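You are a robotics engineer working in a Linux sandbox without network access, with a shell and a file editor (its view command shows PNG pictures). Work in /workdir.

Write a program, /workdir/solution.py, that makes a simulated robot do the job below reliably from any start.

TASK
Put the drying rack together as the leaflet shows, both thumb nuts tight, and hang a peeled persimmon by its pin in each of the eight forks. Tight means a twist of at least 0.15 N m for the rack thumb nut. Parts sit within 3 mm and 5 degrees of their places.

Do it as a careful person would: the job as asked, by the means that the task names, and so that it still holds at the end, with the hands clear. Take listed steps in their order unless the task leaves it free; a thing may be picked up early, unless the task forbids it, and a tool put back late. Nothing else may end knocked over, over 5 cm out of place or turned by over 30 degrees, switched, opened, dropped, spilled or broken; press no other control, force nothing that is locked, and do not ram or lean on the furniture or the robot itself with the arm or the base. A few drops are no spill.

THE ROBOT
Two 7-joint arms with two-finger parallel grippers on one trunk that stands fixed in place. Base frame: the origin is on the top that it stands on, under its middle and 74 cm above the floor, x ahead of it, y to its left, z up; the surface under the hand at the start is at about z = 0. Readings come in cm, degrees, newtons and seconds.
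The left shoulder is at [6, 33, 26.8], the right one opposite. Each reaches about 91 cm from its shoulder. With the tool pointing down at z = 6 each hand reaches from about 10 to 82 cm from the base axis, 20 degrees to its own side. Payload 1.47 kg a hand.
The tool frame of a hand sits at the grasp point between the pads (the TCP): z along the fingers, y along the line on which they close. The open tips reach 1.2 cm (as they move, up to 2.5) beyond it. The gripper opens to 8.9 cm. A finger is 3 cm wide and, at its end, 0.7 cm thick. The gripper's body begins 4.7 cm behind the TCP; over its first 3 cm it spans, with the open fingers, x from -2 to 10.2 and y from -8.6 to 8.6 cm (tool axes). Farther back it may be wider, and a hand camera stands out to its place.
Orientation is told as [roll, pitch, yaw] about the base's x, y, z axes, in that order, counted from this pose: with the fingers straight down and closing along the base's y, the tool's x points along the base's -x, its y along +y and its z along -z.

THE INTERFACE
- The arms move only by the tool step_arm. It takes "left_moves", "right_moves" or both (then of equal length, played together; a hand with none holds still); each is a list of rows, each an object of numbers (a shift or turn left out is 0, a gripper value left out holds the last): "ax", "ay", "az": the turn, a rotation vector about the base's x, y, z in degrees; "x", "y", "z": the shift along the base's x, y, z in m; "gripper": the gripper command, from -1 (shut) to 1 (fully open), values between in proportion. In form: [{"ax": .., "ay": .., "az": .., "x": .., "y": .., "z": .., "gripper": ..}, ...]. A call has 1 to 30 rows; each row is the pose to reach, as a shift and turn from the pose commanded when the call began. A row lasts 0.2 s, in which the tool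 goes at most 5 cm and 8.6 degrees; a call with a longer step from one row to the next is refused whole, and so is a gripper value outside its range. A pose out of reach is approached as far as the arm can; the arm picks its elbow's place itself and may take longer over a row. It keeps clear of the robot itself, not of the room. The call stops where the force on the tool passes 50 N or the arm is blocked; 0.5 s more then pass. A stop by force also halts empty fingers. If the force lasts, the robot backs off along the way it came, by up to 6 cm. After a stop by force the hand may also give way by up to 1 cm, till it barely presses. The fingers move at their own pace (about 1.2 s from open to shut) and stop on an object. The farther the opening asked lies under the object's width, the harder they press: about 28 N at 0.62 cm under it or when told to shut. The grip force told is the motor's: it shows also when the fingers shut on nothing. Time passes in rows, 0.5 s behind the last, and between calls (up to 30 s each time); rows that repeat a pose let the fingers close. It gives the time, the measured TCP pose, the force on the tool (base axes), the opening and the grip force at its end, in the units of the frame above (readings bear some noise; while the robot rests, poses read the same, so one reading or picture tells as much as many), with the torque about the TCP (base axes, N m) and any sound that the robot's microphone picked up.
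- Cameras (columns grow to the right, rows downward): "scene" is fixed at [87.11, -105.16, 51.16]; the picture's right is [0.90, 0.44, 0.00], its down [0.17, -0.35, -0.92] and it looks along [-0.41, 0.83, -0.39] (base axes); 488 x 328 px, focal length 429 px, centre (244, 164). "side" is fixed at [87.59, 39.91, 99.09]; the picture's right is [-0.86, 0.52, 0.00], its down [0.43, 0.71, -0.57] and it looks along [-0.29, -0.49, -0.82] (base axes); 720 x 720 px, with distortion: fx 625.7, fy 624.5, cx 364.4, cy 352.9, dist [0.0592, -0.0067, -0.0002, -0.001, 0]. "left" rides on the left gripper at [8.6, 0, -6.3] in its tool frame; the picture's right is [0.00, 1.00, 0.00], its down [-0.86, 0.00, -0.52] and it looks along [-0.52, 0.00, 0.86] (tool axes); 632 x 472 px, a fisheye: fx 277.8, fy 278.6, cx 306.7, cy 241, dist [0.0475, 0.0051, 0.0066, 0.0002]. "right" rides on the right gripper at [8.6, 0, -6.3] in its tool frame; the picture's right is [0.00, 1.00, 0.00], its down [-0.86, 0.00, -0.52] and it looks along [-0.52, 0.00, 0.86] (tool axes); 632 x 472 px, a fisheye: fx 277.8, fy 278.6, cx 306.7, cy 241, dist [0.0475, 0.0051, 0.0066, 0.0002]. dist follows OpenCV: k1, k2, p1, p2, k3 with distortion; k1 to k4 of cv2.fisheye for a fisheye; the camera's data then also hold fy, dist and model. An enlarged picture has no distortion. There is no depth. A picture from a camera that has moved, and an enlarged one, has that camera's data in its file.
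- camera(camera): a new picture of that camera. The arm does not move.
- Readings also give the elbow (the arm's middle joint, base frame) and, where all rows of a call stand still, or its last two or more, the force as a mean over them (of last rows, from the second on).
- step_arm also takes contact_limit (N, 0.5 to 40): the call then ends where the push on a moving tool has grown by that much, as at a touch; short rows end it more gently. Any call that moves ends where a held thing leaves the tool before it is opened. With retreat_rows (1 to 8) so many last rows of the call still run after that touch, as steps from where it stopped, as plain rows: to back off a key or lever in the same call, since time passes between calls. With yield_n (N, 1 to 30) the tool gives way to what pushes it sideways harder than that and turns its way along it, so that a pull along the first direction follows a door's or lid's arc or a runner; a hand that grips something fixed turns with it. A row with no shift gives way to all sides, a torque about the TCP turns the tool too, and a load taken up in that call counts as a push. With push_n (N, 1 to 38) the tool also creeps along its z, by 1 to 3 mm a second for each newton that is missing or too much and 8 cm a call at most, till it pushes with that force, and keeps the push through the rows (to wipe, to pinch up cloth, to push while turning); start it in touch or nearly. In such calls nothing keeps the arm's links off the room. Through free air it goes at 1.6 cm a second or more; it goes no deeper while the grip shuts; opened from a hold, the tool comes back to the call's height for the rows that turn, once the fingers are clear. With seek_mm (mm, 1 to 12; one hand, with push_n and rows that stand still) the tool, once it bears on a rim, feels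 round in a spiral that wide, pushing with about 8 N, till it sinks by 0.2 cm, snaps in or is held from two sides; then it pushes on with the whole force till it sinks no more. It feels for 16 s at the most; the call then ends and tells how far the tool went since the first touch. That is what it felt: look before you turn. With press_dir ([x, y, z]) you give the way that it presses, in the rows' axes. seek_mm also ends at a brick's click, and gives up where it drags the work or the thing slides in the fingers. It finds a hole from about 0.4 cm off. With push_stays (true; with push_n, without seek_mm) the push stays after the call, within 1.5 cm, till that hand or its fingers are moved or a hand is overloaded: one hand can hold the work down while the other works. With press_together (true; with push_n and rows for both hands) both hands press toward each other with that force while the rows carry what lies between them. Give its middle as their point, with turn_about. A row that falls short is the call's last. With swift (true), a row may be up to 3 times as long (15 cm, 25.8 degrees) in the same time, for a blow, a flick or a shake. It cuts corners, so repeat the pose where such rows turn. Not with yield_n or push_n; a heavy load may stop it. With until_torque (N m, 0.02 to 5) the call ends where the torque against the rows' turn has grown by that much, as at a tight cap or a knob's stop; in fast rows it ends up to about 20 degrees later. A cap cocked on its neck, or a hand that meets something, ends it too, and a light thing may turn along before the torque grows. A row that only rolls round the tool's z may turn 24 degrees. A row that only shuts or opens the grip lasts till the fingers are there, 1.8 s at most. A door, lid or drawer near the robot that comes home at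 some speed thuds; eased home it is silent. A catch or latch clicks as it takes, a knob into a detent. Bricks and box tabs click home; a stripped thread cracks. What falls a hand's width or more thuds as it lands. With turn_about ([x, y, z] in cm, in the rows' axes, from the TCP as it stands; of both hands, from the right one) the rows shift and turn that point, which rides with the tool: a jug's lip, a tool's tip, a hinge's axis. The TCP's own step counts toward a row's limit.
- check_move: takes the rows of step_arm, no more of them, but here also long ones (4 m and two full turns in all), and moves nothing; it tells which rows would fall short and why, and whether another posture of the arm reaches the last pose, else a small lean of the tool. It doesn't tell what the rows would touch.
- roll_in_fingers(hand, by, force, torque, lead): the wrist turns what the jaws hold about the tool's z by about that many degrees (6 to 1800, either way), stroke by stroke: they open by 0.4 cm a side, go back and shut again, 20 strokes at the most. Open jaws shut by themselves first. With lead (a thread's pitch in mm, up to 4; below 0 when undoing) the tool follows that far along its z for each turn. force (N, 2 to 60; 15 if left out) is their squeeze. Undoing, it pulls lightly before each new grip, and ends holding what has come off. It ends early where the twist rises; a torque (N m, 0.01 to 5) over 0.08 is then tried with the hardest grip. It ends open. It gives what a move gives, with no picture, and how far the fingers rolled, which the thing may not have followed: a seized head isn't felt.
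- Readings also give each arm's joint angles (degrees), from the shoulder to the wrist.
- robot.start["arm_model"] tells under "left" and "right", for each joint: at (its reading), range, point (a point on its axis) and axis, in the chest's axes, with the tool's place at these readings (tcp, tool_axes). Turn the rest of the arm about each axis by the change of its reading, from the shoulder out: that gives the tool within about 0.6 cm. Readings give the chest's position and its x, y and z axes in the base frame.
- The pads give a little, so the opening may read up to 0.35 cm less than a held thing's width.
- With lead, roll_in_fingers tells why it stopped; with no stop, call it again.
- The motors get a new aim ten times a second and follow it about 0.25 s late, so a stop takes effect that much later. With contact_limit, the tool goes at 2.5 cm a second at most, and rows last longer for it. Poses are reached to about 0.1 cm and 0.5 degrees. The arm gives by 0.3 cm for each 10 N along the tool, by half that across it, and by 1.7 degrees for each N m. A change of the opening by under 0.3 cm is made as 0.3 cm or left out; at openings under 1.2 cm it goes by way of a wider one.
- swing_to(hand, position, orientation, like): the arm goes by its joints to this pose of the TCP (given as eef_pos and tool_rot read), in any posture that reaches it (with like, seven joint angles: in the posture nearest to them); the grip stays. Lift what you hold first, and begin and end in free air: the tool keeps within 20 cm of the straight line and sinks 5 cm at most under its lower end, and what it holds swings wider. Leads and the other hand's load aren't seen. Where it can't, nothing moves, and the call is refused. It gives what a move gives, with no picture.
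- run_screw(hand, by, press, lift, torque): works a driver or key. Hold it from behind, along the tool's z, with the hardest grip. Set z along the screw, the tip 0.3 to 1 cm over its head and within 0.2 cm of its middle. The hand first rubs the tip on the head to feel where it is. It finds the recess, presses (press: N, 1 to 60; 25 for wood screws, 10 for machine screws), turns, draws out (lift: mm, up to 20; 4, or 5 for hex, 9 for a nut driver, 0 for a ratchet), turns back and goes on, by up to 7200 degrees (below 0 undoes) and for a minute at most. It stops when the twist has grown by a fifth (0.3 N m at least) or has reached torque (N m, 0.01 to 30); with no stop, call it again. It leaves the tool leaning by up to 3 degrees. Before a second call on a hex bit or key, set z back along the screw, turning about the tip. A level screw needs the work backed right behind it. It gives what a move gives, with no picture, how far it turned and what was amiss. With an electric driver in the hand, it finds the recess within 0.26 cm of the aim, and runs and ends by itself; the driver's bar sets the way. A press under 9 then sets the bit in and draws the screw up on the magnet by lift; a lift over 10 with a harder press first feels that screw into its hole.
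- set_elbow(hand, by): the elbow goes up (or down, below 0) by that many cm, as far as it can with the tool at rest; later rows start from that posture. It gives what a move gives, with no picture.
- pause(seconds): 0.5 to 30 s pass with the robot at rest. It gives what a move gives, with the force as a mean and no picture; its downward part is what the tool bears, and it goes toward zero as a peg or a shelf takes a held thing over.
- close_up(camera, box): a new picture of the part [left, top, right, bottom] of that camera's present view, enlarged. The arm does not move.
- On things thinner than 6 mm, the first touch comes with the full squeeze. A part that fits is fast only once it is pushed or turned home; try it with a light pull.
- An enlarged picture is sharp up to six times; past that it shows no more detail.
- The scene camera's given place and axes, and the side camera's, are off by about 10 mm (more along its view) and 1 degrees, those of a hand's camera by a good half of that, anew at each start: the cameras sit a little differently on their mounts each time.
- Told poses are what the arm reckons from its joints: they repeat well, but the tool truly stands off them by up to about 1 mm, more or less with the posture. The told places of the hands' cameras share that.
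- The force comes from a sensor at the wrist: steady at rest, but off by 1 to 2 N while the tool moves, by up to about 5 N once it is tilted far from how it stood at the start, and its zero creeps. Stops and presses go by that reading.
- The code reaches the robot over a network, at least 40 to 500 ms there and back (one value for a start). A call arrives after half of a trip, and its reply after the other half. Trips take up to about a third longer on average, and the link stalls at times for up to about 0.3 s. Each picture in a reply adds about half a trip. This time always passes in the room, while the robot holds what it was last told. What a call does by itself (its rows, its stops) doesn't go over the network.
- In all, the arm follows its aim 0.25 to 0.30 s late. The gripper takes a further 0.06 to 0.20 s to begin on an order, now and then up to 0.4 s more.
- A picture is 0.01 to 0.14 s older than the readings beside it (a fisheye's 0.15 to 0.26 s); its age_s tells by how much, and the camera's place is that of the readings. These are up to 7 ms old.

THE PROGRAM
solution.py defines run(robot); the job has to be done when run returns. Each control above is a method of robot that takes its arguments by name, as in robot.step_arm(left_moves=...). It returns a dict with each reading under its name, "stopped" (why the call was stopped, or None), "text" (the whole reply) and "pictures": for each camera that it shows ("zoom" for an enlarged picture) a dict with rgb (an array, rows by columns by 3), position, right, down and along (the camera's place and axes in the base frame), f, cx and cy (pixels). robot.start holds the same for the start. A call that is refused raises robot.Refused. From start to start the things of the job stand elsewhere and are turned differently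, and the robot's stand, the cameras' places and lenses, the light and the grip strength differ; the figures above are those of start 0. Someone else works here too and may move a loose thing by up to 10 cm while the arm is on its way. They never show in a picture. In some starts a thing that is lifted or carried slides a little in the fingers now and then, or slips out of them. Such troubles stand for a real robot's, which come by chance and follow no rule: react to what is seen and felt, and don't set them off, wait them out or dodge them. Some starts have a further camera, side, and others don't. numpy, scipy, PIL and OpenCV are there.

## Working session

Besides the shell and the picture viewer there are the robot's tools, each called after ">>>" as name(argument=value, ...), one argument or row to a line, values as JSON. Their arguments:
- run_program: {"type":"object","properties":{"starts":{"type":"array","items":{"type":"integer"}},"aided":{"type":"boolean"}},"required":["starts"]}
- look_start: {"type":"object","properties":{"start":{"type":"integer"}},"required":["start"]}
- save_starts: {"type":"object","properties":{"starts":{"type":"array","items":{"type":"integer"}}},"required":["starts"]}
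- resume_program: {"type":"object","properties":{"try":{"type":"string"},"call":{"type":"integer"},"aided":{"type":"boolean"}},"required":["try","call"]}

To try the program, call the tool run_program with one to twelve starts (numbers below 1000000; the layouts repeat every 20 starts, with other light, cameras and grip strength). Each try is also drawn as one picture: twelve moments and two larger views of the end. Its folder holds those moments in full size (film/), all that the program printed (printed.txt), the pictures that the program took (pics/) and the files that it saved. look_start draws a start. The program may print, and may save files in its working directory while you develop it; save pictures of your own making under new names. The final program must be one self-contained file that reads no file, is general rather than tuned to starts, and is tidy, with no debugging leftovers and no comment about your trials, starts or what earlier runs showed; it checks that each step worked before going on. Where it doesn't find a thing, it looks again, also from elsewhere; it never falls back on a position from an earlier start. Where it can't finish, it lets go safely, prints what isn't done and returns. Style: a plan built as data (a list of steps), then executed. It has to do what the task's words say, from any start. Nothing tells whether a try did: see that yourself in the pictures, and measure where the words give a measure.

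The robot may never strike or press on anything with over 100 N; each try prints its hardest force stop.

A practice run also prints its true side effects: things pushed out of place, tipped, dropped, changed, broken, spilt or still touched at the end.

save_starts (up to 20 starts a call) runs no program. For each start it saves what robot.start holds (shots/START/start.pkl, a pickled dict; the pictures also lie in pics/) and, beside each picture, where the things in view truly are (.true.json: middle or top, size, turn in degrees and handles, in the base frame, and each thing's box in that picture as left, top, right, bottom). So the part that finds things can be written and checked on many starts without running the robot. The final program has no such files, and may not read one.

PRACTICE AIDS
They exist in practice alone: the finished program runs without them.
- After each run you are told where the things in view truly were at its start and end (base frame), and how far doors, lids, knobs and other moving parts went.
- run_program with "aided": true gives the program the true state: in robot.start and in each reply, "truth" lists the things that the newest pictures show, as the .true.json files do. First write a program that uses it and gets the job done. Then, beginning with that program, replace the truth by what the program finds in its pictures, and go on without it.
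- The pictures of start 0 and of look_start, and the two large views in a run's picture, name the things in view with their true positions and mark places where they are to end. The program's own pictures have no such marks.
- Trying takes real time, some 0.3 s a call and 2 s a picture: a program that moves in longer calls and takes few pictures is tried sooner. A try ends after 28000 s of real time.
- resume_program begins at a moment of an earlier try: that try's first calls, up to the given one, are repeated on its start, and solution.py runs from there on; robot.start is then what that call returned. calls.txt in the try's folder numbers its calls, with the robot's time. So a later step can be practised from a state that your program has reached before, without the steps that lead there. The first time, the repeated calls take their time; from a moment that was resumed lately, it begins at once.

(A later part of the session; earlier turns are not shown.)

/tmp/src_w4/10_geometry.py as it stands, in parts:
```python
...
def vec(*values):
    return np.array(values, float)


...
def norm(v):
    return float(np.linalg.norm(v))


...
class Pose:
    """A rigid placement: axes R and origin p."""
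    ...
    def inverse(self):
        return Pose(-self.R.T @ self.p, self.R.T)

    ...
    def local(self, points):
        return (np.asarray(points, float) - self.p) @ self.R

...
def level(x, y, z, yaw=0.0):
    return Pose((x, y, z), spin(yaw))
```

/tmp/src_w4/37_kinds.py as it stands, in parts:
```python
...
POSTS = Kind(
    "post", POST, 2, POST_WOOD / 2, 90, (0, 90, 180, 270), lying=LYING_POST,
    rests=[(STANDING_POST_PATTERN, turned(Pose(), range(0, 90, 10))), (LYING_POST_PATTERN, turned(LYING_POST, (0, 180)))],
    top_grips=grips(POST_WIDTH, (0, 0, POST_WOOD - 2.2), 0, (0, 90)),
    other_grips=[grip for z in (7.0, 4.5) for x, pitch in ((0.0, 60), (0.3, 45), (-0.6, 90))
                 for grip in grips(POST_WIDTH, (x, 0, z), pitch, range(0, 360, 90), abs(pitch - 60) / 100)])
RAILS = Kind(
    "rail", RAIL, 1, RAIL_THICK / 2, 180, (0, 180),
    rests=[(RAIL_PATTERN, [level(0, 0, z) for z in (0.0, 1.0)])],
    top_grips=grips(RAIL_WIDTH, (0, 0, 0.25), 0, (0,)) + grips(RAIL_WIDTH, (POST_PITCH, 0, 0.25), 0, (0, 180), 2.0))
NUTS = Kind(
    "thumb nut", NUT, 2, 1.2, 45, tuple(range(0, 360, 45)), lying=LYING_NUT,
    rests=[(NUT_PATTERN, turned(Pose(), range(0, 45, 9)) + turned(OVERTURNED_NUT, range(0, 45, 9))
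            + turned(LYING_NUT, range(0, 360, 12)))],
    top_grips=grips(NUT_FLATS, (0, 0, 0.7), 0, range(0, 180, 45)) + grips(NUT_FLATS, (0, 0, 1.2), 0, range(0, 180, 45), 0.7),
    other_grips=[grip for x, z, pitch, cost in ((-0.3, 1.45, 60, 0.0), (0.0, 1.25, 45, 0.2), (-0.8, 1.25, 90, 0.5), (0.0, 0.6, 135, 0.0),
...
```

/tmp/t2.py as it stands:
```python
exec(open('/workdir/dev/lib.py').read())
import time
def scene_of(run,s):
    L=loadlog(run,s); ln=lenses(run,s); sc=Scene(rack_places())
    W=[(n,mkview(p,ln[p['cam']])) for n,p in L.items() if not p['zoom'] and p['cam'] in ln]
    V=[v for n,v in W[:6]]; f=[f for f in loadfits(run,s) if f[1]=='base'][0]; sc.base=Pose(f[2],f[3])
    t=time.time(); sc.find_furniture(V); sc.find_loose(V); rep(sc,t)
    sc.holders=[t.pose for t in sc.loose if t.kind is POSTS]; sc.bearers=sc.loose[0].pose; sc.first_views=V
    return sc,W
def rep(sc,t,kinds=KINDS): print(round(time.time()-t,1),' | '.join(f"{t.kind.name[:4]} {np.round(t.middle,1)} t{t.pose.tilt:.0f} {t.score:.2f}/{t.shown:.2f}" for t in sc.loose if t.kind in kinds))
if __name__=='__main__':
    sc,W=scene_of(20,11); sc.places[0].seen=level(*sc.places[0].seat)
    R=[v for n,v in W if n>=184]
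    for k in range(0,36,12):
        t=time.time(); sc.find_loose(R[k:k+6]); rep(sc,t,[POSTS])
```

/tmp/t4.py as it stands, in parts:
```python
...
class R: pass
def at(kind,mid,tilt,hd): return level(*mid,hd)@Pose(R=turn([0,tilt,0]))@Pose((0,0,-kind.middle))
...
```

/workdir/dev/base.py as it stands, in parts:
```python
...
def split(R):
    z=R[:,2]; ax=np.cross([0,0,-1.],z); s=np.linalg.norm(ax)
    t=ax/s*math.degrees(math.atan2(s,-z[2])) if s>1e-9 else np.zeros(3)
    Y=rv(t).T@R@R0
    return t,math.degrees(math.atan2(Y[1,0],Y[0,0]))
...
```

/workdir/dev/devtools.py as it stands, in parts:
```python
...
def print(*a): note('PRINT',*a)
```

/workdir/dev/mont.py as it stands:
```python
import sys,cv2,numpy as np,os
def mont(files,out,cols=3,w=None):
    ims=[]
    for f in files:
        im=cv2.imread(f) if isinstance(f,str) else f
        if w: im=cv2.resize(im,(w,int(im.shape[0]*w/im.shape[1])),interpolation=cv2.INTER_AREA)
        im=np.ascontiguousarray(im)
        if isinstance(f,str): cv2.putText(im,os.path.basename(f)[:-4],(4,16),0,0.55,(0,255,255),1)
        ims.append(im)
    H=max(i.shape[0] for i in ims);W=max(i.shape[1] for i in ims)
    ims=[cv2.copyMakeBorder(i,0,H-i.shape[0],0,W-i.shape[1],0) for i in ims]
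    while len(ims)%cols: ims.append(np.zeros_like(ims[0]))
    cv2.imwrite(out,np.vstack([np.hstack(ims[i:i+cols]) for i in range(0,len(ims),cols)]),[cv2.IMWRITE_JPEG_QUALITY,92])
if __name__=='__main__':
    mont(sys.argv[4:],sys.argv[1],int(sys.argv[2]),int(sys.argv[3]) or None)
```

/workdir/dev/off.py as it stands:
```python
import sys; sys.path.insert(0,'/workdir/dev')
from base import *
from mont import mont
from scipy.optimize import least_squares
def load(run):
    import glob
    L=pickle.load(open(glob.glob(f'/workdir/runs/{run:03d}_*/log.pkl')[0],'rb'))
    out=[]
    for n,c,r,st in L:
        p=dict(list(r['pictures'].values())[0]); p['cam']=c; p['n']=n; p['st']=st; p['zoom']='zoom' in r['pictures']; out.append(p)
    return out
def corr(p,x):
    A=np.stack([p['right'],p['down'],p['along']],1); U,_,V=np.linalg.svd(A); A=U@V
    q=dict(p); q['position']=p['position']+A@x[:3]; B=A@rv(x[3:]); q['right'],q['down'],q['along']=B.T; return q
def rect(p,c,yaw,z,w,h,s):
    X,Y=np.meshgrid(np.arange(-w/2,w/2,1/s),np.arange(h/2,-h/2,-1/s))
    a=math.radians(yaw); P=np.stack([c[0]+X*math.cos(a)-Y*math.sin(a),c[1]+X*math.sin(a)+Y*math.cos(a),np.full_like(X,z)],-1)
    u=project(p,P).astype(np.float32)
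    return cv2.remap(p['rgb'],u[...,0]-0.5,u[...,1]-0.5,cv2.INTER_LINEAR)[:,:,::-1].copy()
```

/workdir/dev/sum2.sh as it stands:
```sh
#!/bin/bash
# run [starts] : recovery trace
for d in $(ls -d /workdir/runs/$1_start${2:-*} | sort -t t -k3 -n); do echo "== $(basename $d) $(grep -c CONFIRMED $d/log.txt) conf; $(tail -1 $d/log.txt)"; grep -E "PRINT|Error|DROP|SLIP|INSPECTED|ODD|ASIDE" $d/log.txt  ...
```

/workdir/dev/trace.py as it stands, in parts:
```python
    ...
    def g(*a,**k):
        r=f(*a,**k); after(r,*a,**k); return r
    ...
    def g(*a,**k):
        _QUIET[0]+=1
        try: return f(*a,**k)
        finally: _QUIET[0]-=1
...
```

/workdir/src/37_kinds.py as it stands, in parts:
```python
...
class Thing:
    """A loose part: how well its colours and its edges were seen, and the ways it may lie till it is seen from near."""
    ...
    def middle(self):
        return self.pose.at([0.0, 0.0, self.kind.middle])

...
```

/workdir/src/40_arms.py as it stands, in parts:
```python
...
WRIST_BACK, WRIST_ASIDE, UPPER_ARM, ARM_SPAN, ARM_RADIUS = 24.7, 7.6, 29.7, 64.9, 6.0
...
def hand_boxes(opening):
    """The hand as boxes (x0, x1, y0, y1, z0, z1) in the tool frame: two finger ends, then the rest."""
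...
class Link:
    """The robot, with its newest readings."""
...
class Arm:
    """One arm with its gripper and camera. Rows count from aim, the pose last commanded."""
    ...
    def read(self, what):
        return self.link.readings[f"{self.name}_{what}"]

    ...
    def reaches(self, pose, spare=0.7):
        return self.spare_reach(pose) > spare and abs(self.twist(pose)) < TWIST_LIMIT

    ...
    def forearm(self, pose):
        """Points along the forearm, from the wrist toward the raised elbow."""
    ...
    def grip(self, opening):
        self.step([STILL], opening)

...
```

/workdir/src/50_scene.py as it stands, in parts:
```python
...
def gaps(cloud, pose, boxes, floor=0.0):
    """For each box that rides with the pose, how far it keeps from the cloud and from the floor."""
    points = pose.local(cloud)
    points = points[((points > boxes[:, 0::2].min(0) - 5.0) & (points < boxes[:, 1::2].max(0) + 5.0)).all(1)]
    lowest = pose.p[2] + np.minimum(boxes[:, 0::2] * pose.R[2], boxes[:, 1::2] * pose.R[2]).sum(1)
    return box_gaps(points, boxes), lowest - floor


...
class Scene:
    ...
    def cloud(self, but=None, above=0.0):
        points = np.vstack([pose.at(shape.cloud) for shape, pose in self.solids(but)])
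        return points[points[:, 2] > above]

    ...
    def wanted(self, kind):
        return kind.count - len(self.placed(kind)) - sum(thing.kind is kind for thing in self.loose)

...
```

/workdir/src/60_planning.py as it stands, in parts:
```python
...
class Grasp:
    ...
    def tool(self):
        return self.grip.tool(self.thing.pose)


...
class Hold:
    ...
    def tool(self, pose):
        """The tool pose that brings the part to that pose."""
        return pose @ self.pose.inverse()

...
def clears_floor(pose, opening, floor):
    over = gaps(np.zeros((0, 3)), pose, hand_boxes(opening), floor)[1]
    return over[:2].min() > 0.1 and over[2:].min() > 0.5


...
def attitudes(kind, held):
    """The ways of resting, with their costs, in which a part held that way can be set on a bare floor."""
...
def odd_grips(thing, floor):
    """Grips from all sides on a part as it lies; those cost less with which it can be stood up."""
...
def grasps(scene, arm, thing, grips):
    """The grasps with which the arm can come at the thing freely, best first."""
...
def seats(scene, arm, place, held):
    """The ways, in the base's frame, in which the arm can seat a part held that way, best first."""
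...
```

```bash
cd /workdir; cat src/25_parts.py; sed -n 95,150p runs/025_start10/log.txt | cut -c1-220; cat dev/lib.py
```

```text
# --------------------------------------------------------------------- parts

TRAY_FLOOR, TRAY_RIM = 0.5, 1.5
BASE_TOP, SOCKET_TOP, POST_PITCH = 2.0, 4.8, 8.0
POST_WOOD, POST_LENGTH, POST_WIDTH = 10.5, 13.2, 2.0
RAIL_THICK, RAIL_WIDTH, RAIL_SEAT = 1.6, 2.4, BASE_TOP + POST_WOOD
FORK_PLACES, FORK_TOP, FORK_LIP, FORK_SEAT, FORK_TIP = (-12.0, -4.0, 4.0, 12.0), 0.5, 0.75, 4.55, 6.1
NUT_HEIGHT, NUT_BOSS, NUT_FLATS, NUT_PITCH, NUT_RIDE = 1.9, 0.6, 2.6, 0.1, 0.58
FRUIT_HEIGHT, FRUIT_SHOULDER, FRUIT_MIDDLE, FRUIT_RADIUS = 6.5, 4.5, 2.2, 2.65
HEAD_WIDTH, HEAD_THICK = 1.6, 0.3


def base_shape():
    shape = Shape(0.5, 0.8)
    shape.prism(oblong(-14, 14, -7.5, 7.5), 0, BASE_TOP, top=0, bottom=0, sides=0)
    for side in (-1, 1):
        shape.line(oblong(-13, 13, side * 2.41, side * 6.79), BASE_TOP + 0.04)
        shape.prism(square(1.74) + [side * POST_PITCH, 0], BASE_TOP, SOCKET_TOP, bottom=0)
        shape.line(square(1.055) + [side * POST_PITCH, 0], SOCKET_TOP - 0.01, 2.0)
    return shape.done()


def post_shape():
    shape = Shape(0.25)
    shape.prism(square(0.97), 0.03, POST_WOOD)
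    shape.prism(ring(0.295, 12), POST_WOOD, POST_LENGTH, bottom=0, creases=False)
    return shape.done()


def rail_shape():
    shape = Shape(0.35)
    shape.prism(oblong(-13.48, 13.48, -1.19, 1.19), 0, RAIL_THICK, bottom=0.5)
    for side in (-1, 1):
        shape.line(ring(0.395, 12) + [side * POST_PITCH, 0], RAIL_THICK, 2.0)
        for place in FORK_PLACES:
            shape.prism(oblong(-0.94, 0.94, 1.2, 4.09) * side + [place, 0], 0.03, FORK_TOP, top=0, bottom=0, sides=0)
            shape.line(np.array([[-0.35, 4.09], [0.35, 4.09]]) * side + [place, 0], FORK_TOP, closed=False)
            for hand in (-1, 1):
                prong = np.array([[0.35, 1.2], [0.94, 1.2], [0.94, 6.07], [0.7, 6.07], [0.35, 5.4]]) * [hand, 1]
                shape.prism(prong[::hand] * side + [place, 0], 0.03, FORK_TOP, sides=0, creases=False)
    return shape.done()


def nut_shape():
    shape = Shape(0.15)
    shape.prism(ring(1.405, 8, 22.5), NUT_BOSS, NUT_HEIGHT)
    shape.prism(ring(0.8, 16), 0, NUT_BOSS, top=0, bottom=0.5, sides=0.5, creases=False)
    shape.line(ring(0.335, 12), NUT_HEIGHT)
    shape.line(ring(0.335, 12), 0.0, face=-UP)
    return shape.done()


def fruit_shape():
    shape = Shape(0.3)
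    shape.lathe([(1.4, 0), (2.05, 0.32), (2.58, 1.4), (2.54, 3.13), (2.08, 3.96), (1.18, 4.34)], 20, 0.4)
    shape.prism(ring(0.2, 10), FRUIT_SHOULDER, FRUIT_HEIGHT - HEAD_THICK, top=0, bottom=0)
    shape.prism(ring(0.785, 24), FRUIT_HEIGHT - HEAD_THICK + 0.03, FRUIT_HEIGHT - 0.02, 2.0, 2.0, 2.0, creases=False)
    return shape.done()


def tray_shape():
    shape = Shape(0.7, 0.6)
    shape.prism(oblong(-15.3, 15.3, -12.3, 12.3), 0, TRAY_FLOOR, top=0, bottom=0, sides=0)
    for side in (-1, 1):
        shape.prism(oblong(-15.3, 15.3, 12.3, 12.8) * side, 0, TRAY_RIM, sides=0, creases=False)
        shape.prism(oblong(15.3, 15.8, -12.3, 12.3) * side, 0, TRAY_RIM, sides=0, creases=False)
    return shape.done()


def holder_shape():
    """The sleeve that a post stands in on its tray."""
    shape = Shape(1.0)
    shape.prism(square(1.75), 0, 2.0)
    return shape.done()


def leaflet_front(z):
    """The leaflet leans back from its lower edge."""
    return -10.15 + z / math.tan(math.radians(60.0))


def leaflet_shape():
    shape = Shape(1.0, 1.0)
    sheet = [vec(x, leaflet_front(z), z) for x, z in ((-21, 0.6), (21, 0.6), (21, 26.5), (-21, 26.5))]
    shape.block(sheet + [vec(x, y, 0.0) for x in (-21, 21) for y in (-9.6, 9.65)])
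    face = unit(np.cross(sheet[1] - sheet[0], sheet[2] - sheet[1]))
    for a, b in zip(sheet[-1:] + sheet[:2], sheet[:3]):
        shape.edge(a, b, face, face)
    return shape.done()


BASE, POST, RAIL, NUT, FRUIT = base_shape(), post_shape(), rail_shape(), nut_shape(), fruit_shape()
TRAY, HOLDER, LEAFLET = tray_shape(), holder_shape(), leaflet_shape()


223 took thumb nut open 4.6 r [46.0, 5.5, 5.01] [0.1, -15.5, -88.8] F [0.7, -0.8, -0.3] T [0.13, 0.09, -0.05] o 2.59 g 27.8 q [25, 41, 29, 93, -32, 66, -25]
224    [check_move] every row is in reach
226 in hand thumb nut change [-0.05 -0.04 -0.06 -0.25  0.5   0.04] o 2.59 g 27.9
228    [step_arm] stopped in row 8 (right hand): the force on the tool (touch)
230 ASIDE [46.   5.   1.2] t0
235 locate nut [46.01  5.02 -0.03] y0.7 t0.8 sup 0.49 moved [ 0.01  0.02 -0.03]
238 locate nut [46.01  5.02  0.03] y0.9 t0.4 sup 0.61 moved [0.01 0.02 0.03]
238 inspected l thumb nut [46.   5.   1.2] t0 sup [0.49, 0.68] true [46.1, 4.9, 1.0] t0
243    [check_move] every row is in reach
244    [check_move] every row is in reach
244 ODD r w2.6 lean 15 pitch 15 cost 0.1 tips [-0.   -0.21  0.6 ] open 4.6
248 settled thumb nut [46.01  5.01  0.02] y1.2 t0.0 sup [0.49, 0.68, 0.68]
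252 took thumb nut open 4.6 r [45.93, 5.42, 5.0] [-0.2, -15.3, -88.6] F [0.6, -0.8, -0.2] T [0.12, 0.08, -0.05] o 2.59 g 28.3 q [25, 41, 28, 93, -31, 66, -25]
253    [check_move] every row is in reach
255 in hand thumb nut change [-0.02 -0.03 -0.04  0.08  0.23 -0.04] o 2.59 g 27.8
257    [step_arm] stopped in row 9 (right hand): the force on the tool (touch)
259 ASIDE [46.   5.   1.2] t0
264 locate nut [45.91  4.99 -0.03] y0.5 t0.8 sup 0.49 moved [-0.09 -0.01 -0.03]
267 locate nut [45.93  4.99  0.02] y0.3 t0.4 sup 0.61 moved [-0.07 -0.01  0.02]
267 inspected l thumb nut [45.9  5.   1.2] t0 sup [0.5, 0.68] true [46.0, 4.9, 1.0] t0
270    [check_move] every row is in reach
271    [check_move] every row is in reach
271 ODD r w2.6 lean 15 pitch 15 cost 0.1 tips [-0.   -0.21  0.61] open 4.6
275 settled thumb nut [45.93  4.99  0.01] y0.7 t0.0 sup [0.49, 0.68, 0.68]
279 took thumb nut open 4.6 r [45.91, 5.36, 4.99] [0.0, -14.9, -89.1] F [0.3, -0.8, 0.1] T [0.13, 0.04, -0.04] o 2.59 g 27.7 q [26, 40, 27, 94, -30, 65, -25]
280    [check_move] every row is in reach
282 in hand thumb nut change [ 0.   -0.06  0.   -0.17  0.28 -0.02] o 2.59 g 27.6
284    [step_arm] stopped in row 9 (right hand): the force on the tool (touch)
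286 ASIDE [46.   5.   1.2] t0
291 locate nut [46.04  4.94 -0.02] y0.8 t0.8 sup 0.49 moved [ 0.04 -0.06 -0.02]
294 locate nut [46.04  4.95 -0.  ] y0.8 t0.4 sup 0.61 moved [ 0.04 -0.05 -0.  ]
294 inspected l thumb nut [46.   4.9  1.2] t0 sup [0.49, 0.68] true [46.1, 4.9, 1.0] t0
297    [check_move] every row is in reach
298    [check_move] every row is in reach
298 ODD r w2.6 lean 15 pitch 15 cost 0.1 tips [-0.   -0.21  0.63] open 4.6
302 settled thumb nut [46.04  4.94 -0.  ] y1.1 t0.0 sup [0.49, 0.68, 0.67]
306 took thumb nut open 4.6 r [45.96, 5.42, 5.03] [0.0, -15.4, -88.9] F [0.6, -0.8, -0.2] T [0.13, 0.08, -0.05] o 2.59 g 28.0 q [27, 40, 26, 93, -30, 65, -26]
307    [check_move] every row is in reach
309 in hand thumb nut change [ 0.02 -0.05  0.02 -0.06  0.3  -0.01] o 2.59 g 27.7
311    [step_arm] stopped in row 10 (right hand): the force on the tool (touch)
313 ASIDE [46.   5.   1.2] t0
318 locate nut [46.    4.97 -0.03] y0.3 t0.8 sup 0.50 moved [-0.   -0.03 -0.03]
321 locate nut [45.98  4.98 -0.01] y0.5 t0.4 sup 0.61 moved [-0.02 -0.02 -0.01]
321 inspected l thumb nut [46.   5.   1.2] t0 sup [0.5, 0.68] true [46.1, 4.9, 1.0] t0
326    [check_move] every row is in reach
327    [check_move] every row is in reach
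327 ODD r w2.6 lean 15 pitch 15 cost 0.1 tips [-0.   -0.21  0.64] open 4.6
331 settled thumb nut [45.99  4.98  0.  ] y0.9 t0.0 sup [0.5, 0.68, 0.68]
335 took thumb nut open 4.6 r [45.91, 5.46, 5.12] [0.1, -15.4, -88.9] F [0.2, -0.9, 0.1] T [0.13, 0.01, -0.03] o 2.59 g 27.8 q [28, 40, 25, 93, -29, 65, -26]
336    [check_move] every row is in reach
338 in hand thumb nut change [ 0.01 -0.05 -0.04 -0.2   0.37  0.03] o 2.59 g 28.5
340    [step_arm] stopped in row 9 (right hand): the force on the tool (touch)
342 ASIDE [46.   5.   1.2] t0
347 locate nut [46.02  5.02 -0.04] y0.5 t0.8 sup 0.49 moved [ 0.02  0.02 -0.04]
350 locate nut [46.01  5.02  0.02] y0.9 t0.4 sup 0.61 moved [0.01 0.02 0.02]
350 inspected l thumb nut [46.   5.   1.2] t0 sup [0.49, 0.68] true [46.1, 4.9, 1.0] t0
import glob,pickle,sys,os
sys.path.insert(0,'/workdir/dev')
for _f in sorted(glob.glob('/workdir/src/*.py')):
    exec(compile(open(_f).read(),_f,'exec'))
from mont import mont
np.set_printoptions(suppress=True,precision=3,linewidth=200)
def loadlog(run,start='*'):
    L=pickle.load(open(glob.glob(f'/workdir/runs/{run:03d}_start{start}/log.pkl')[0],'rb')); out={}
    for n,c,r,st in L:
        p=dict(list(r['pictures'].values())[0]); p['cam']=c; p['n']=n; p['st']=st; p['zoom']='zoom' in r['pictures']; p['truth']=r.get('truth'); out[n]=p
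        if 'png' in p: p['rgb']=cv2.imdecode(p.pop('png'),1)
    return out
def draw(view,items,im=None,sc=1):
    if im is None: im=cv2.resize(view.rgb[:,:,::-1],None,fx=sc,fy=sc,interpolation=cv2.INTER_CUBIC).copy()
    for shape,pose in items:
        i=shape.visible(pose.local(view.eye.p)); P=pose.at(shape.points[i]); P=P[view.clear(P)]
        for u in (view.project(P)+0.5)*sc-0.5: cv2.circle(im,(int(round(u[0]*16)),int(round(u[1]*16))),14,(255,255,0),-1,cv2.LINE_AA,4)
    return im
def paramfit(build,par,free,pose,V,spans=(0.3,0.2,0.12,0.1),dof=(0,1,5)):
    from scipy.optimize import least_squares
    from scipy.spatial import cKDTree
    par=dict(par)
    for span in spans:
        s=build(**par); T=cKDTree(s.points); S=[]
        for v in V:
            p,n,w=Traces(v,s,pose,span).planes()
            if len(p): S.append((v,T.query(p)[1],n,w))
        D=[]
        for k in free:
            for e in (1e-4,-1e-4):
                q=build(**{**par,k:par[k]+e})
                if len(q.points)==len(s.points): D.append((q.points-s.points)/e); break
        D=np.array(D)
        def tw(x):
            t=np.zeros(6); t[list(dof)]=x[:len(dof)]; return t
        def res(x):
            P=pose.nudged(tw(x)).at(s.points+np.tensordot(x[len(dof):],D,1))
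            return np.concatenate([(v.eye.local(P[i])*n).sum(1)*np.sqrt(w) for v,i,n,w in S]+[x*0.01])
        r=least_squares(res,np.zeros(len(dof)+len(free)),loss='cauchy',f_scale=0.025)
        pose=pose.nudged(tw(r.x))
        for k,d in zip(free,r.x[len(dof):]): par[k]+=d
    print({k:round(float(par[k]),3) for k in free},pose.p,round(pose.yaw,2),'med',np.median(abs(r.fun)).round(4),len(r.fun))
    return par,pose

def toolpose(d,c): return Pose(d[c+'_eef_pos'],Rotation.from_euler('xyz',d[c+'_tool_rot'],degrees=True).as_matrix()@TOOL_DOWN)
def mkview(p,lens): return View(p,lens,[(hand_screen(round(p['st'][p['cam']+'_opening'],1)),toolpose(p['st'],p['cam']))])
def loadfits(run,start): return pickle.load(open(f'/workdir/runs/{run:03d}_start{start}/fits.pkl','rb'))
def lenses(run,start):
    F=[f for f in loadfits(run,start) if f[1]=='lens'][-2:]; out={}
    for c,f in zip(('left','right'),F): out[c]=Lens(); out[c].offset=Pose(f[2],f[3])
    return out
```

```bash
cd /workdir; grep -E "CONFIRMED|calib|loose" runs/025_start10/log.txt | head -8 | cut -c1-260; cat > /tmp/t5.py <<'E'
exec(open('/tmp/t4.py').read().split("if __name__")[0])
rep=lambda *a:0
def setup(run,s,n=3):
    sc,W=scene_of(run,s); r=R(); r.start=pickle.load(open(f'/workdir/shots/{s}/start.pkl','rb')); link=Link(r); arms=[Arm(link,n) for n in('right','left')]
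    for p in sc.places[:n]: p.seen=level(*p.seat)
    for k in (POSTS,RAILS):
        if not sc.wanted(k)>=0: sc.loose=[t for t in sc.loose if t.kind is not k]
    return sc,arms
if __name__=='__main__':
    sc,arms=setup(25,10); print(sc.base.p,sc.base.yaw,[(t.kind.name,t.middle.round(0)) for t in sc.loose if t.kind is NUTS])
    th=Thing(NUTS,level(46,5,0,0.7))
    for arm in arms:
        G=list(grasps(sc,arm,th,NUTS.top_grips)); print(arm.name,len(G),[len(seats(sc,arm,p,NUTS.top_grips[0].tool(Pose()).inverse())) for p in sc.places[3:5]], [sc.base.at(p.seat).round(0) for p in sc.places[3:5]])
    th=Thing(NUTS,at(NUTS,(35.8,-7.7,0.7),180,0)); G=list(odd_grips(th,0.0)); print(len(G))
    for arm in arms:
        O=list(itertools.islice(grasps(sc,arm,th,G),16))
        print(arm.name,[(round(g.cost,1),round(math.degrees(math.acos(-g.tool.R[2,2]))),g.grip.width,[ (round(r.tilt),c) for r,c in attitudes(NUTS,g.grip.tool(Pose()).inverse())][:1]) for g in O])
E
python3 /tmp/t5.py
```

```text
33 calib [54.52 -5.05 -0.  ] y14.2 t0.1 [0.65 0.69 0.74 0.64 0.7 ] [-0.68  0.24 -0.08  0.06 -0.26  0.56]
45 calib [54.44 -5.   -0.  ] y14.1 t0.2 [0.67 0.7  0.72 0.68 0.75] [-0.29 -0.34 -0.09 -0.02 -0.09  0.65]
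45 loose rail [52.4 27.1  2.3] t0 0.86/0.64 | pers [ 53.9 -38.    2.8] t0 0.75/0.79 | pers [ 62.3 -46.8   2.7] t0 0.78/0.75 | pers [ 66.6 -29.2   2.7] t0 0.76/0.76 | pers [ 62.9 -38.6   2.7] t0 0.72/0.78 | pers [ 54.5 -29.8   2.7] t0 0.71/0.79 | pers [62.9 15.
69 CONFIRMED the first socket [-0.    0.07 -0.  ] t0.5 time 173.9
92 CONFIRMED the second socket [-0.09  0.07  0.01] t0.5 time 225.8
119 CONFIRMED the posts [ 0.1  -0.07  0.02] t0.1 time 290.4
400 loose pers [ 62.3 -46.8   2.7] t0 0.77/0.76 | pers [ 53.9 -37.9   2.7] t0 0.75/0.78 | pers [ 54.5 -29.8   2.8] t0 0.72/0.80 | pers [ 66.6 -29.1   2.7] t1 0.76/0.76 | pers [ 62.9 -38.6   2.7] t0 0.73/0.77 | pers [62.9 15.1  2.8] t0 0.70/0.75 | pers [54.4 15
441 loose pers [ 54.5 -29.9   2.7] t0 0.74/0.76 | pers [ 54.  -38.    2.7] t0 0.77/0.69 | pers [54.4 15.1  2.8] t0 0.72/0.72 | pers [62.9 15.1  2.7] t1 0.70/0.74 | pers [ 53.4 -46.2   2.7] t1 0.76/0.68 | pers [ 62.9 -38.7   2.7] t1 0.69/0.73 | pers [ 66.7 -29.Traceback (most recent call last):
  File "/tmp/t5.py", line 1, in <module>
    exec(open('/tmp/t4.py').read().split("if __name__")[0])
    ~~~~^^^^^^^^^^^^^^^^^^^^^^^^^^^^^^^^^^^^^^^^^^^^^^^^^^^
  File "<string>", line 1
    exec(open('/tmp/t2.py').read().split("
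                                         ^
SyntaxError: unterminated string literal (detected at line 1)
```

```bash
cd /workdir; python3 - <<'E'
s=open('/tmp/t2.py').read().split("if __name__")[0]
t=open('/tmp/t4.py').read().split("\n",1)[1].split("if __name__")[0]
u=open('/tmp/t5.py').read().split("\n",1)[1]
open('/workdir/dev/off.py','w').write(s+t+u.split("if __name__")[0])
open('/tmp/t5.py','w').write("exec(open('/workdir/dev/off.py').read())\nif __name__"+u.split("if __name__")[1])
E
python3 /tmp/t5.py
```

```text
[54.472 -5.034  0.001] 14.11383532680905 [('thumb nut', array([28., 18.,  1.])), ('thumb nut', array([42., 14.,  2.]))]
right 0 [6, 7] [array([47., -7., 14.]), array([62., -3., 14.])]
left 0 [7, 7] [array([47., -7., 14.]), array([62., -3., 14.])]
160
right []
left []
```

```bash
cd /workdir; cat > /tmp/t5.py <<'E'
exec(open('/workdir/dev/off.py').read())
def why(sc,arm,th):
    floor=sc.floor(th.middle); cloud=sc.cloud(th,floor+0.25); C=collections.Counter(); best=[]
    for grip in odd_grips(th,floor):
        pose=grip.tool(th.pose)
        if not(pose.R[2,2]<-0.24): C['flat']+=1; continue
        if not arm.reaches(pose): C['reach']+=1; continue
        if gaps(th.cloud,pose,hand_boxes(grip.width+0.5))[0].min()<0.12: C['own']+=1; continue
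        if not clears_floor(pose,grip.width+1,floor) or not clears_floor(pose,grip.width,floor): C['floor']+=1; continue
        b=gaps(cloud,pose,hand_boxes(grip.width+1))[0]; f=arm.forearm(pose); ag=min(np.linalg.norm(cloud[::3,None]-f,axis=2).min(),f[:,2].min())-ARM_RADIUS
        best.append((round(min(b[:2].min()+.4,b[2:].min(),ag),2),int(b.argmin()),round(b.min(),2),round(ag,1),round(math.degrees(math.acos(-pose.R[2,2])))))
    print(arm.name,dict(C),sorted(best)[::-1][:5])
for s,mid in ((10,(35.8,-7.7,0.7)),(13,(56.5,-2.2,0.7))):
    sc,arms=setup(25,s); print(sc.base.p,sc.base.yaw,sc.base.local(vec(*mid)),[(l.p.round(0),round(l.yaw)) for l in sc.leaflets])
    th=Thing(NUTS,at(NUTS,mid,180,0))
    for arm in arms: why(sc,arm,th)
E
python3 /tmp/t5.py; ls runs/025_start10 runs/025_start10/film
```

```text
[54.472 -5.034  0.001] 14.11383532680905 [-18.76    1.969   0.651] [(array([24., -8.,  0.]), 90)]
right {'floor': 14, 'reach': 20} [(np.float64(-0.13), 10, np.float64(-0.13), np.float64(8.0), 60), (np.float64(-0.3), 5, np.float64(-0.3), np.float64(4.4), 0), (np.float64(-0.3), 5, np.float64(-0.3), np.float64(4.3), 0), (np.float64(-0.3), 5, np.float64(-0.3), np.float64(4.3), 0), (np.float64(-0.3), 4, np.float64(-0.3), np.float64(4.4), 0)]
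left {'reach': 23, 'floor': 12} [(np.float64(-0.3), 5, np.float64(-0.3), np.float64(5.4), 0), (np.float64(-0.3), 5, np.float64(-0.3), np.float64(5.3), 0), (np.float64(-0.3), 5, np.float64(-0.3), np.float64(5.3), 0), (np.float64(-0.3), 4, np.float64(-0.3), np.float64(5.4), 0), (np.float64(-0.3), 4, np.float64(-0.3), np.float64(5.3), 0)]
[ 52.807 -13.268  -0.005] 161.12535788782992 [  0.085 -11.667   0.703] [(array([ 23., -14.,  -0.]), 92)]
right {'floor': 8, 'reach': 31} [(np.float64(1.18), 7, np.float64(1.18), np.float64(9.5), 30), (np.float64(1.18), 7, np.float64(1.18), np.float64(9.5), 30), (np.float64(1.14), 10, np.float64(1.14), np.float64(6.8), 30), (np.float64(1.14), 7, np.float64(1.14), np.float64(8.4), 0), (np.float64(1.14), 7, np.float64(1.14), np.float64(8.2), 15)]
left {'reach': 33, 'floor': 8} [(np.float64(1.14), 10, np.float64(1.14), np.float64(9.9), 30), (np.float64(1.11), 7, np.float64(1.11), np.float64(13.1), 15), (np.float64(1.11), 7, np.float64(1.11), np.float64(13.1), 15), (np.float64(1.11), 7, np.float64(1.11), np.float64(13.0), 15), (np.float64(1.11), 7, np.float64(1.11), np.float64(13.0), 15)]
runs/025_start10:
calls.txt
film
film.png
fits.pkl
log.pkl
log.txt
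pics
printed.txt
solution.py

runs/025_start10/film:
00_0s.png
01_53s.png
02_130s.png
03_207s.png
04_324s.png
05_512s.png
06_712s.png
07_927s.png
08_1146s.png
09_1424s.png
10_1816s.png
11_2238s.png
```

```bash
cd /workdir; grep -E "settled|INSPECTED|ODD|TROUBLE|DROP" runs/025_start8/log.txt | head -24 | cut -c1-170; grep -E "settled.*sup" runs/02[45]_start*/log.txt | sed -E 's/.*settled ([a-z ]+) \[.* (t[0-9.]+) sup \[(.*)\]/\1 \2 \3/' | awk '{print $NF, $0}' | sort -n | awk '$1<0.45' | cut -d' ' -f2- | uniq | head -30; dev/sum2.sh 025 13 45
```

```text
52 settled post [ 41.32 -41.65   0.51] y83.6 t0.1 sup [0.56, 0.63]
60 DROP post [ 53.3 -22.4  14.9] base [-1.8 14.5  9.6]
60 TROUBLE injected
82 settled post [ 48.8  -29.72   0.52] y2.7 t0.1 sup [0.58, 0.62]
89 DROP post [ 55.3 -19.4  14.9] base [-3.2 11.3  9.6]
89 TROUBLE injected
117 INSPECTED r post [ 53.  -20.2   2. ] t78 sup [0.45, 0.52, 0.56] true [53.1, -18.8, 2.3] t78
121 ODD l w2.0 lean 15 pitch 63 cost 0.1 tips [0.   0.62 7.18] open 4.0
125 settled post [ 52.4  -25.27   0.93] y-6.8 t78.1 sup [0.49, 0.42, 0.56, 0.17]
125 TROUBLE the post has moved
154 INSPECTED r post [ 53.  -20.1   1.9] t78 sup [0.51, 0.4, 0.52] true [53.1, -18.8, 2.3] t78
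160 ODD l w2.0 lean 15 pitch 63 cost 0.1 tips [ 0.   -0.63  7.18] open 4.0
164 settled post [ 52.34 -25.22   0.87] y173.3 t78.2 sup [0.52, 0.31, 0.55, 0.15]
164 TROUBLE the post has moved
189 INSPECTED r post [ 53.  -20.1   2.1] t78 sup [0.53, 0.39, 0.52] true [53.1, -18.8, 2.3] t78
193 ODD l w2.0 lean 15 pitch 63 cost 0.2 tips [0.62 0.   7.18] open 4.0
197 settled post [ 52.4  -25.25   0.97] y87.0 t78.1 sup [0.52, 0.36, 0.53, 0.14]
197 TROUBLE the post has moved
221 INSPECTED r post [ 53.  -20.2   2. ] t78 sup [0.51, 0.51, 0.57] true [53.1, -18.8, 2.3] t78
225 ODD l w2.0 lean 15 pitch 63 cost 0.1 tips [ 0.62 -0.    7.18] open 4.0
229 settled post [ 52.4  -25.27   0.94] y84.1 t78.0 sup [0.54, 0.43, 0.57, 0.14]
229 TROUBLE the post has moved
254 INSPECTED r post [ 53.  -20.2   2. ] t78 sup [0.46, 0.4, 0.54] true [53.1, -18.8, 2.3] t78
258 ODD l w2.0 lean 15 pitch 63 cost 0.2 tips [-0.62  0.    7.18] open 4.0
post t65.7 0.37, 0.47, 0.5, 0.01
post t111.6 0.13, 0.36, 0.52, 0.02
post t56.2 0.23, 0.46, 0.37, 0.02
post t68.4 0.49, 0.4, 0.32, 0.02
post t115.3 0.45, 0.35, 0.53, 0.03
persimmon t0.0 0.73, 0.05
thumb nut t0.0 0.49, 0.68, 0.07
post t51.5 0.51, 0.47, 0.31, 0.08
persimmon t0.0 0.73, 0.09
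post t77.9 0.56, 0.43, 0.57, 0.13
post t78.1 0.51, 0.48, 0.54, 0.13
post t78.0 0.47, 0.38, 0.55, 0.14
post t78.0 0.54, 0.43, 0.57, 0.14
post t78.1 0.51, 0.29, 0.54, 0.14
post t78.1 0.52, 0.36, 0.53, 0.14
post t78.1 0.54, 0.45, 0.58, 0.14
post t78.1 0.47, 0.43, 0.53, 0.15
post t78.1 0.52, 0.41, 0.55, 0.15
post t78.2 0.52, 0.31, 0.55, 0.15
post t78.1 0.49, 0.42, 0.56, 0.17
post t78.2 0.53, 0.41, 0.55, 0.17
rail t12.1 0.39, 0.46, 0.43, 0.4
rail t0.1 0.68, 0.43
== 025_start13 3 conf; 944 real 1787 cpu 656
63 DROP post [ 59.4 -17.5 14.8] base [-7.6 1.8 9.6]
91 INSPECTED r post [ 51.1 -27.3 0.9] t90 sup [0.59, 0.56, 0.6] true [49.8, -27.7, 1.0] t90
93 ODD r w2.0 lean 30 pitch 60 cost 3.0
100 a post at the first socket: the fingers met something at the post
130 INSPECTED r post [ 51.1 -27.3 1. ] t90 sup [0.56, 0.56, 0.6] true [49.8, -27.7, 1.0] t90
132 ODD r w2.0 lean 30 pitch 60 cost 4.6
139 a post at the first socket: the fingers met something at the post
167 INSPECTED r post [ 51.1 -27.3 1. ] t90 sup [0.59, 0.57, 0.6] true [49.8, -27.7, 1.0] t90
169 ODD r w2.0 lean 15 pitch 105 cost 5.6
184 ASIDE [55. 0.5 1. ] t90
196 INSPECTED l post [55. 0.5 1. ] t90 sup [0.5, 0.61, 0.4] true [53.7, 0.5, 1.0] t90
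200 ODD r w2.0 lean 30 pitch 60 cost 1.1
216 ASIDE [62.5 -1. 5.2] t0
256 DROP post [ 43.2 -29.5 14.6] base [ 3.8 18.4 9.4]
281 INSPECTED r post [ 42.4 -30.4 2.3] t105 sup [0.62, 0.57, 0.55] true [42.4, -29.1, 2.0] t105
285 ODD l w2.0 lean 45 pitch 60 cost 0.6
302 ASIDE [46. 12.5 5.8] t0
346 DROP rail [52.7 3.1 17.5] base [ 5.3 -15.4 16.8]
370 INSPECTED r rail [54.5 13.5 1.9] t5 sup [0.71, 0.61, 0.7] true [54.4, 13.6, 1.9] t5
382 DROP rail [ 52.7 -13.2 17.2] base [ 0.1 0. 16.4]
406 a rail at the posts: the rail doesn't sit in the posts
464 DROP nut [ 57.5 -11. 17.6] base [-3.8 -3.6 16.4]
490 INSPECTED r nut [56.5 -2.2 0.7] t180 sup [0.49, 0.63, 0.52] true [56.5, -2.2, 1.0] t180
519 ODD none
519 a tight nut on the first stud: there is no way to take the nut as it lies
544 INSPECTED r nut [56.5 -2.2 0.6] t180 sup [0.49, 0.63, 0.69] true [56.5, -2.2, 1.0] t180
575 ODD none
575 a tight nut on the first stud: there is no way to take the nut as it lies
600 INSPECTED r nut [56.5 -2.2 0.7] t179 sup [0.49, 0.63, 0.69] true [56.5, -2.2, 1.0] t180
632 ODD none
632 a tight nut on the first stud: there is no way to take the nut as it lies
654 INSPECTED r nut [56.5 -2.2 0.7] t180 sup [0.49, 0.63, 0.56] true [56.5, -2.2, 1.0] t180
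683 ODD none
683 a tight nut on the first stud: there is no way to take the nut as it lies
714 DROP nut [ 58.5 -14.1 17.9] base [-5.7 -1. 16.7]
740 INSPECTED r nut [50.6 -5.9 2.7] t180 sup [0.56, 0.58, 0.65] true [50.6, -5.9, 3.0] t180
744 ODD l w2.6 lean 60 pitch 120 cost 8.9
747 a tight nut on the first stud: step_arm was refused: row 1 steps farther than a row can; nothing moved
771 INSPECTED r nut [50.5 -5.9 2.7] t179 sup [0.56, 0.57, 0.64] true [50.6, -5.9, 3.0] t180
771 ODD none
771 a tight nut on the first stud: there is no way to take the nut as it lies
797 a tight nut on the first stud: the nut isn't where it was seen
823 INSPECTED r nut [50.6 -5.9 2.7] t180 sup [0.56, 0.58, 0.65] true [50.6, -5.9, 3.0] t180
829 ODD l w2.6 lean 60 pitch 120 cost 8.6
832 a tight nut on the first stud: step_arm was refused: row 1 steps farther than a row can; nothing moved
```

```bash
cd /workdir; cat src/30_views.py
```

```text
# ------------------------------------------------------- pictures and fitting

class Lens:
    """How a camera sits off its told place: a shift and a turn in its own axes."""

    def __init__(self):
        self.offset = Pose()


class View:
    """One picture with its camera, and the things that stand in the way in it."""

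    def __init__(self, picture, lens, screens=()):
        self.rgb = np.asarray(picture["rgb"])
        axes = np.stack([picture["right"], picture["down"], picture["along"]], 1)
        left, _, right = np.linalg.svd(axes)
        self.told = Pose(picture["position"], left @ right)
        self.lens = lens
        self.screens = list(screens)
        self.focal = vec(picture["f"], picture.get("fy", picture["f"]))
        self.centre = vec(picture["cx"], picture["cy"]) - 0.5
        self.size = vec(self.rgb.shape[1], self.rgb.shape[0])
        self.model = picture.get("model")
        self.dist = picture.get("dist")
        self.smoothed = {}

    @property
    def eye(self):
        return self.told @ self.lens.offset

    def behind(self, screens):
        """The same view with more things in the way."""
        view = copy.copy(self)
        view.screens = self.screens + list(screens)
        return view

    def bent(self, angle):
        k, square_ = self.dist, angle * angle
        return angle * (1 + square_ * (k[0] + square_ * (k[1] + square_ * (k[2] + square_ * k[3]))))

    def project(self, points):
        q = self.eye.local(points)
        if self.model == "fisheye":
            radius = np.hypot(q[..., 0], q[..., 1]) + 1e-9
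            flat = q[..., :2] * (self.bent(np.arctan2(radius, q[..., 2])) / radius)[..., None]
        else:
            flat = q[..., :2] / np.maximum(q[..., 2:], 1e-3)
            if self.model == "radial":
                r2 = (flat ** 2).sum(-1, keepdims=True).clip(0, 2)
                flat = flat * (1 + r2 * (self.dist[0] + r2 * self.dist[1]))
        return self.centre + self.focal * flat

    def rays(self, pixels):
        flat = (np.asarray(pixels, float) - self.centre) / self.focal
        radius = np.linalg.norm(flat, axis=-1, keepdims=True) + 1e-9
        if self.model == "fisheye":
            angles = np.linspace(0.0, 1.5, 300)
            angle = np.interp(radius, self.bent(angles), angles)
        else:
            angle = np.arctan(radius)
        return np.concatenate([flat / radius * np.sin(angle), np.cos(angle)], -1) @ self.eye.R.T

    def on_level(self, pixels, z):
        rays, eye = self.rays(pixels), self.eye.p
        return eye + rays * (z - eye[2]) / np.minimum(rays[..., 2:], -1e-3)

    def shows(self, points, border=3.0):
        pixels = self.project(points)
        inside = ((pixels > border) & (pixels < self.size - 1 - border)).all(-1)
        ahead = unit(self.eye.local(points))[..., 2]
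        return inside & (ahead > 0.52)

    def clear(self, points, margin=0.15):
        """Which points are in the picture with no screen in front of them."""
        free = self.shows(points)
        for shape, pose in self.screens:
            index = np.flatnonzero(free)
            free[index] = ~shape.hides(pose.local(self.eye.p), pose.local(points[index]), margin)
        return free

    def uncovered(self, but=()):
        """1 where the picture shows the room and none of its screens, else 0."""
        mask = np.uint8(cv2.blur(self.rgb.max(-1), (5, 5)) > 12)
        mask[[0, 1, -2, -1]] = mask[:, [0, 1, -2, -1]] = 0
        for shape, pose in self.screens:
            for skin in shape.skins if shape not in but else ():
                points = pose.at(skin)
                pixels = self.project(points[unit(self.eye.local(points))[:, 2] > 0.2])
                if len(pixels) > 2:
                    cv2.fillConvexPoly(mask, cv2.convexHull(np.int32(np.rint(pixels))), 0)
        return np.float32(cv2.erode(mask, np.ones((5, 5), np.uint8)))

    def sample(self, image, points):
        pixels = self.project(points).astype(np.float32)
        return cv2.remap(image, pixels[..., 0], pixels[..., 1], cv2.INTER_LINEAR, borderMode=cv2.BORDER_REPLICATE)

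    def smooth(self, sigma):
        sigma = 0.7 * 1.5 ** max(0, round(math.log(max(sigma, 0.1) / 0.7, 1.5)))
        if sigma not in self.smoothed:
            self.smoothed[sigma] = cv2.GaussianBlur(self.rgb.astype(np.float32), (0, 0), sigma)
        return self.smoothed[sigma], sigma


class Traces:
    """The contrast across each visible edge sample of a placed shape, up to span to either side."""

    STEPS = 24

    def __init__(self, view, shape, pose, span):
        eye = view.eye
        index = shape.visible(pose.local(eye.p))
        self.index = index = index[view.clear(pose.at(shape.points[index]))]
        self.view, self.shape, self.span = view, shape, span
        self.points = pose.at(shape.points[index])
        self.tangents = shape.tangents[index] @ pose.R.T
        self.across = unit(np.cross(self.tangents, self.points - eye.p))
        self.weight = shape.weight[index]
        self.step = span / self.STEPS
        self.contrast = np.zeros((len(index), 2 * self.STEPS + 1))
        if len(index):
            self.measure(view.focal[0] / np.median(np.linalg.norm(self.points - eye.p, axis=1)))

    def measure(self, scale):
        image, sigma = self.view.smooth(0.8 * self.step * scale)
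        lag = max(1, round(sigma / scale / self.step))
        offsets = np.arange(-self.STEPS - lag, self.STEPS + lag + 1) * self.step
        lines = self.points[:, None] + offsets[:, None] * self.across[:, None]
        slide = 0.2 * self.shape.spacing * self.tangents[:, None]
        colour = sum(self.view.sample(image, lines + k * slide) for k in (-1, 0, 1)) / 3
        change = np.linalg.norm(colour[:, 2 * lag:] - colour[:, :-2 * lag], axis=2)
        self.contrast = change / (30.0 + np.linalg.norm(colour, axis=2).mean(1, keepdims=True))

    def rates(self, origin):
        """How far each sample moves across its edge for a twist about origin."""
        lever = np.cross(self.points - origin, self.across) * math.radians(1.0)
        return np.hstack([self.across, lever])

    def planes(self):
        """For each sample on an edge: its place in the shape, its sight plane, its weight."""
        c, offsets = self.contrast, np.arange(-self.STEPS, self.STEPS + 1) * self.step
        peak = np.zeros_like(c, bool)
        peak[:, 1:-1] = (c[:, 1:-1] >= c[:, :-2]) & (c[:, 1:-1] > c[:, 2:]) & (c[:, 1:-1] > FAINT_EDGE)
        merit = peak * c / (c + CLEAR_EDGE) * np.exp(-(offsets / self.span) ** 2)
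        rows = np.flatnonzero(peak.any(1))
        best = merit[rows].argmax(1)
        before, here, after = c[rows, best - 1], c[rows, best], c[rows, best + 1]
        shift = offsets[best] + self.step * 0.5 * (before - after) / (before - 2 * here + after - 1e-9)
        eye = self.view.eye
        normals = unit(np.cross(self.tangents[rows], self.points[rows] + shift[:, None] * self.across[rows] - eye.p))
        return self.shape.points[self.index[rows]], normals @ eye.R, self.weight[rows] * here / (here + CLEAR_EDGE)


FAINT_EDGE, CLEAR_EDGE = 0.025, 0.08


def search(shape, pose, views, moves, span):
    """The best of a grid of poses. moves lists (twist of one step, steps to either side)."""
    counts = np.stack(np.meshgrid(*[np.arange(-n, n + 1) for _, n in moves]), -1).reshape(-1, len(moves))
    twists = counts @ np.array([twist for twist, _ in moves], float)
    score, total = np.zeros(len(twists)), 1e-6
    for view in views:
        traces = Traces(view, shape, pose, span)
        merit = traces.contrast / (traces.contrast + CLEAR_EDGE)
        merit = np.pad(merit - merit.mean(1, keepdims=True), ((0, 0), (1, 1)))
        columns = np.rint(twists @ traces.rates(pose.p).T / traces.step).astype(int) + Traces.STEPS + 1
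        score += merit[np.arange(len(merit)), columns.clip(0, merit.shape[1] - 1)] @ traces.weight
        total += traces.weight.sum()
    best = score.argmax()
    return pose.nudged(twists[best]), score[best] / total


def adjust(sightings, pose, prior, stiffness, scale, lens=None):
    """Robust least squares on sight planes, for the pose and, if given, the lens's offset."""
    size = 12 if lens else 6
    for _ in range(4):
        normal, pull = np.zeros((size, size)), np.zeros(size)
        normal[:6, :6] += stiffness
        pull[:6] -= stiffness @ pose.offset_from(prior)
        for view, (points, planes, weight) in sightings:
            eye, world = view.eye, pose.at(points)
            seen, across = eye.local(world), planes @ eye.R.T
            miss = (seen * planes).sum(1)
            weight = weight * np.clip(1 - (miss / scale) ** 2, 0, 1) ** 2 / EDGE_NOISE ** 2
            rates = [across, np.cross(world - pose.p, across) * math.radians(1.0)]
            if lens:
                rates += [-planes, -np.cross(seen, planes) * math.radians(1.0)]
            rates = np.hstack(rates)
            normal += rates.T @ (rates * weight[:, None])
            pull -= rates.T @ (miss * weight)
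        if lens:
            normal[6:, 6:] += np.eye(6) / MOUNT_ERROR ** 2
            pull[6:] -= lens.offset.offset_from(Pose()) / MOUNT_ERROR ** 2
        change = np.linalg.solve(normal, pull)
        pose = pose.nudged(change[:6])
        if lens:
            lens.offset = lens.offset @ Pose(change[6:9], turn(change[9:]))
    return pose


EDGE_NOISE, MOUNT_ERROR = 0.06, 0.8


def about(pivot):
    """The matrix that takes a twist about the origin to the same twist about the pivot."""
    matrix = np.eye(6)
    matrix[:3, 3:] = np.cross(np.eye(3), pivot).T * math.radians(1.0)
    return matrix


def leeway(shift, turning, axes=np.eye(3), pivot=np.zeros(3)):
    """Stiffness of a prior from the deviations that it allows along and about three axes through a pivot."""
    stiffness = np.diag(1.0 / np.concatenate([np.broadcast_to(shift, 3), np.broadcast_to(turning, 3)]) ** 2)
    change = np.kron(np.eye(2), axes.T) @ about(pivot)
    return change.T @ stiffness @ change


def fit(shape, pose, views, stiffness, spans=(0.3, 0.18, 0.12), prior=None):
    """The pose that lays the shape's edges on the pictures' edges."""
    prior = prior or pose
    for span in spans:
        sightings = [(view, Traces(view, shape, pose, span).planes()) for view in views]
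        pose = adjust(sightings, pose, prior, stiffness, span)
    return pose


def support(shape, pose, views, within=0.06):
    """The share of the shape's visible edges that the pictures show within that distance."""
    shown, total = 0.0, 8.0
    for view in views:
        near = max(within, 0.9 * norm(pose.p - view.eye.p) / view.focal[0])
        traces = Traces(view, shape, pose, 2.5 * near)
        points, planes, weight = traces.planes()
        miss = (view.eye.local(pose.at(points)) * planes).sum(1)
        shown += weight[np.abs(miss) < near].sum()
        total += traces.weight.sum()
    return float(shown / total)


def level_moves(reach, turning):
    """A grid of shifts over the table and of turns about the vertical, for search."""
    return [([reach / 8, 0, 0, 0, 0, 0], 8), ([0, reach / 8, 0, 0, 0, 0], 8), ([0, 0, 0, 0, 0, turning / 3], 3 if turning else 0)]


ON_TABLE = leeway((1.0, 1.0, 0.03), (0.1, 0.1, 5.0))
RESTING = leeway((0.5, 0.5, 0.15), (1.5, 1.5, 5.0))


def locate(shape, guesses, views, stiffness, reach=1.2, turning=4.5, spans=(0.3, 0.2, 0.15)):
    """The best fit that any of the guesses leads to, and its support."""
    tried = [search(shape, guess, views, level_moves(reach, turning), 1.6 * reach) for guess in guesses]
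    fits = [fit(shape, pose, views, stiffness, spans) for pose, _ in sorted(tried, key=lambda pair: -pair[1])[:4]]
    return max(((pose, support(shape, pose, views)) for pose in fits), key=lambda pair: pair[1])


def calibrate(lens, views, base):
    """Finds the lens's offset and the base together. Gives the base and its support in each view."""
    sightings = []
    for view in views:
        seen, _ = search(BASE, base, [view], level_moves(2.0, 3.5), 3.2)
        seen, _ = search(BASE, seen, [view], level_moves(0.5, 1.0), 0.9)
        seen = fit(BASE, seen, [view], leeway(0.5, 1.0), (0.35, 0.25))
        sightings.append((view, Traces(view, BASE, seen, 0.2).planes()))
    prior = base
    for scale in (3.0, 1.0, 0.4):
        base = adjust(sightings, base, prior, ON_TABLE, scale, lens)
    for span in (0.25, 0.15, 0.12):
        sightings = [(view, Traces(view, BASE, base, span).planes()) for view in views]
        base = adjust(sightings, base, prior, ON_TABLE, span, lens)
    return base, [support(BASE, base, [view]) for view in views]
```

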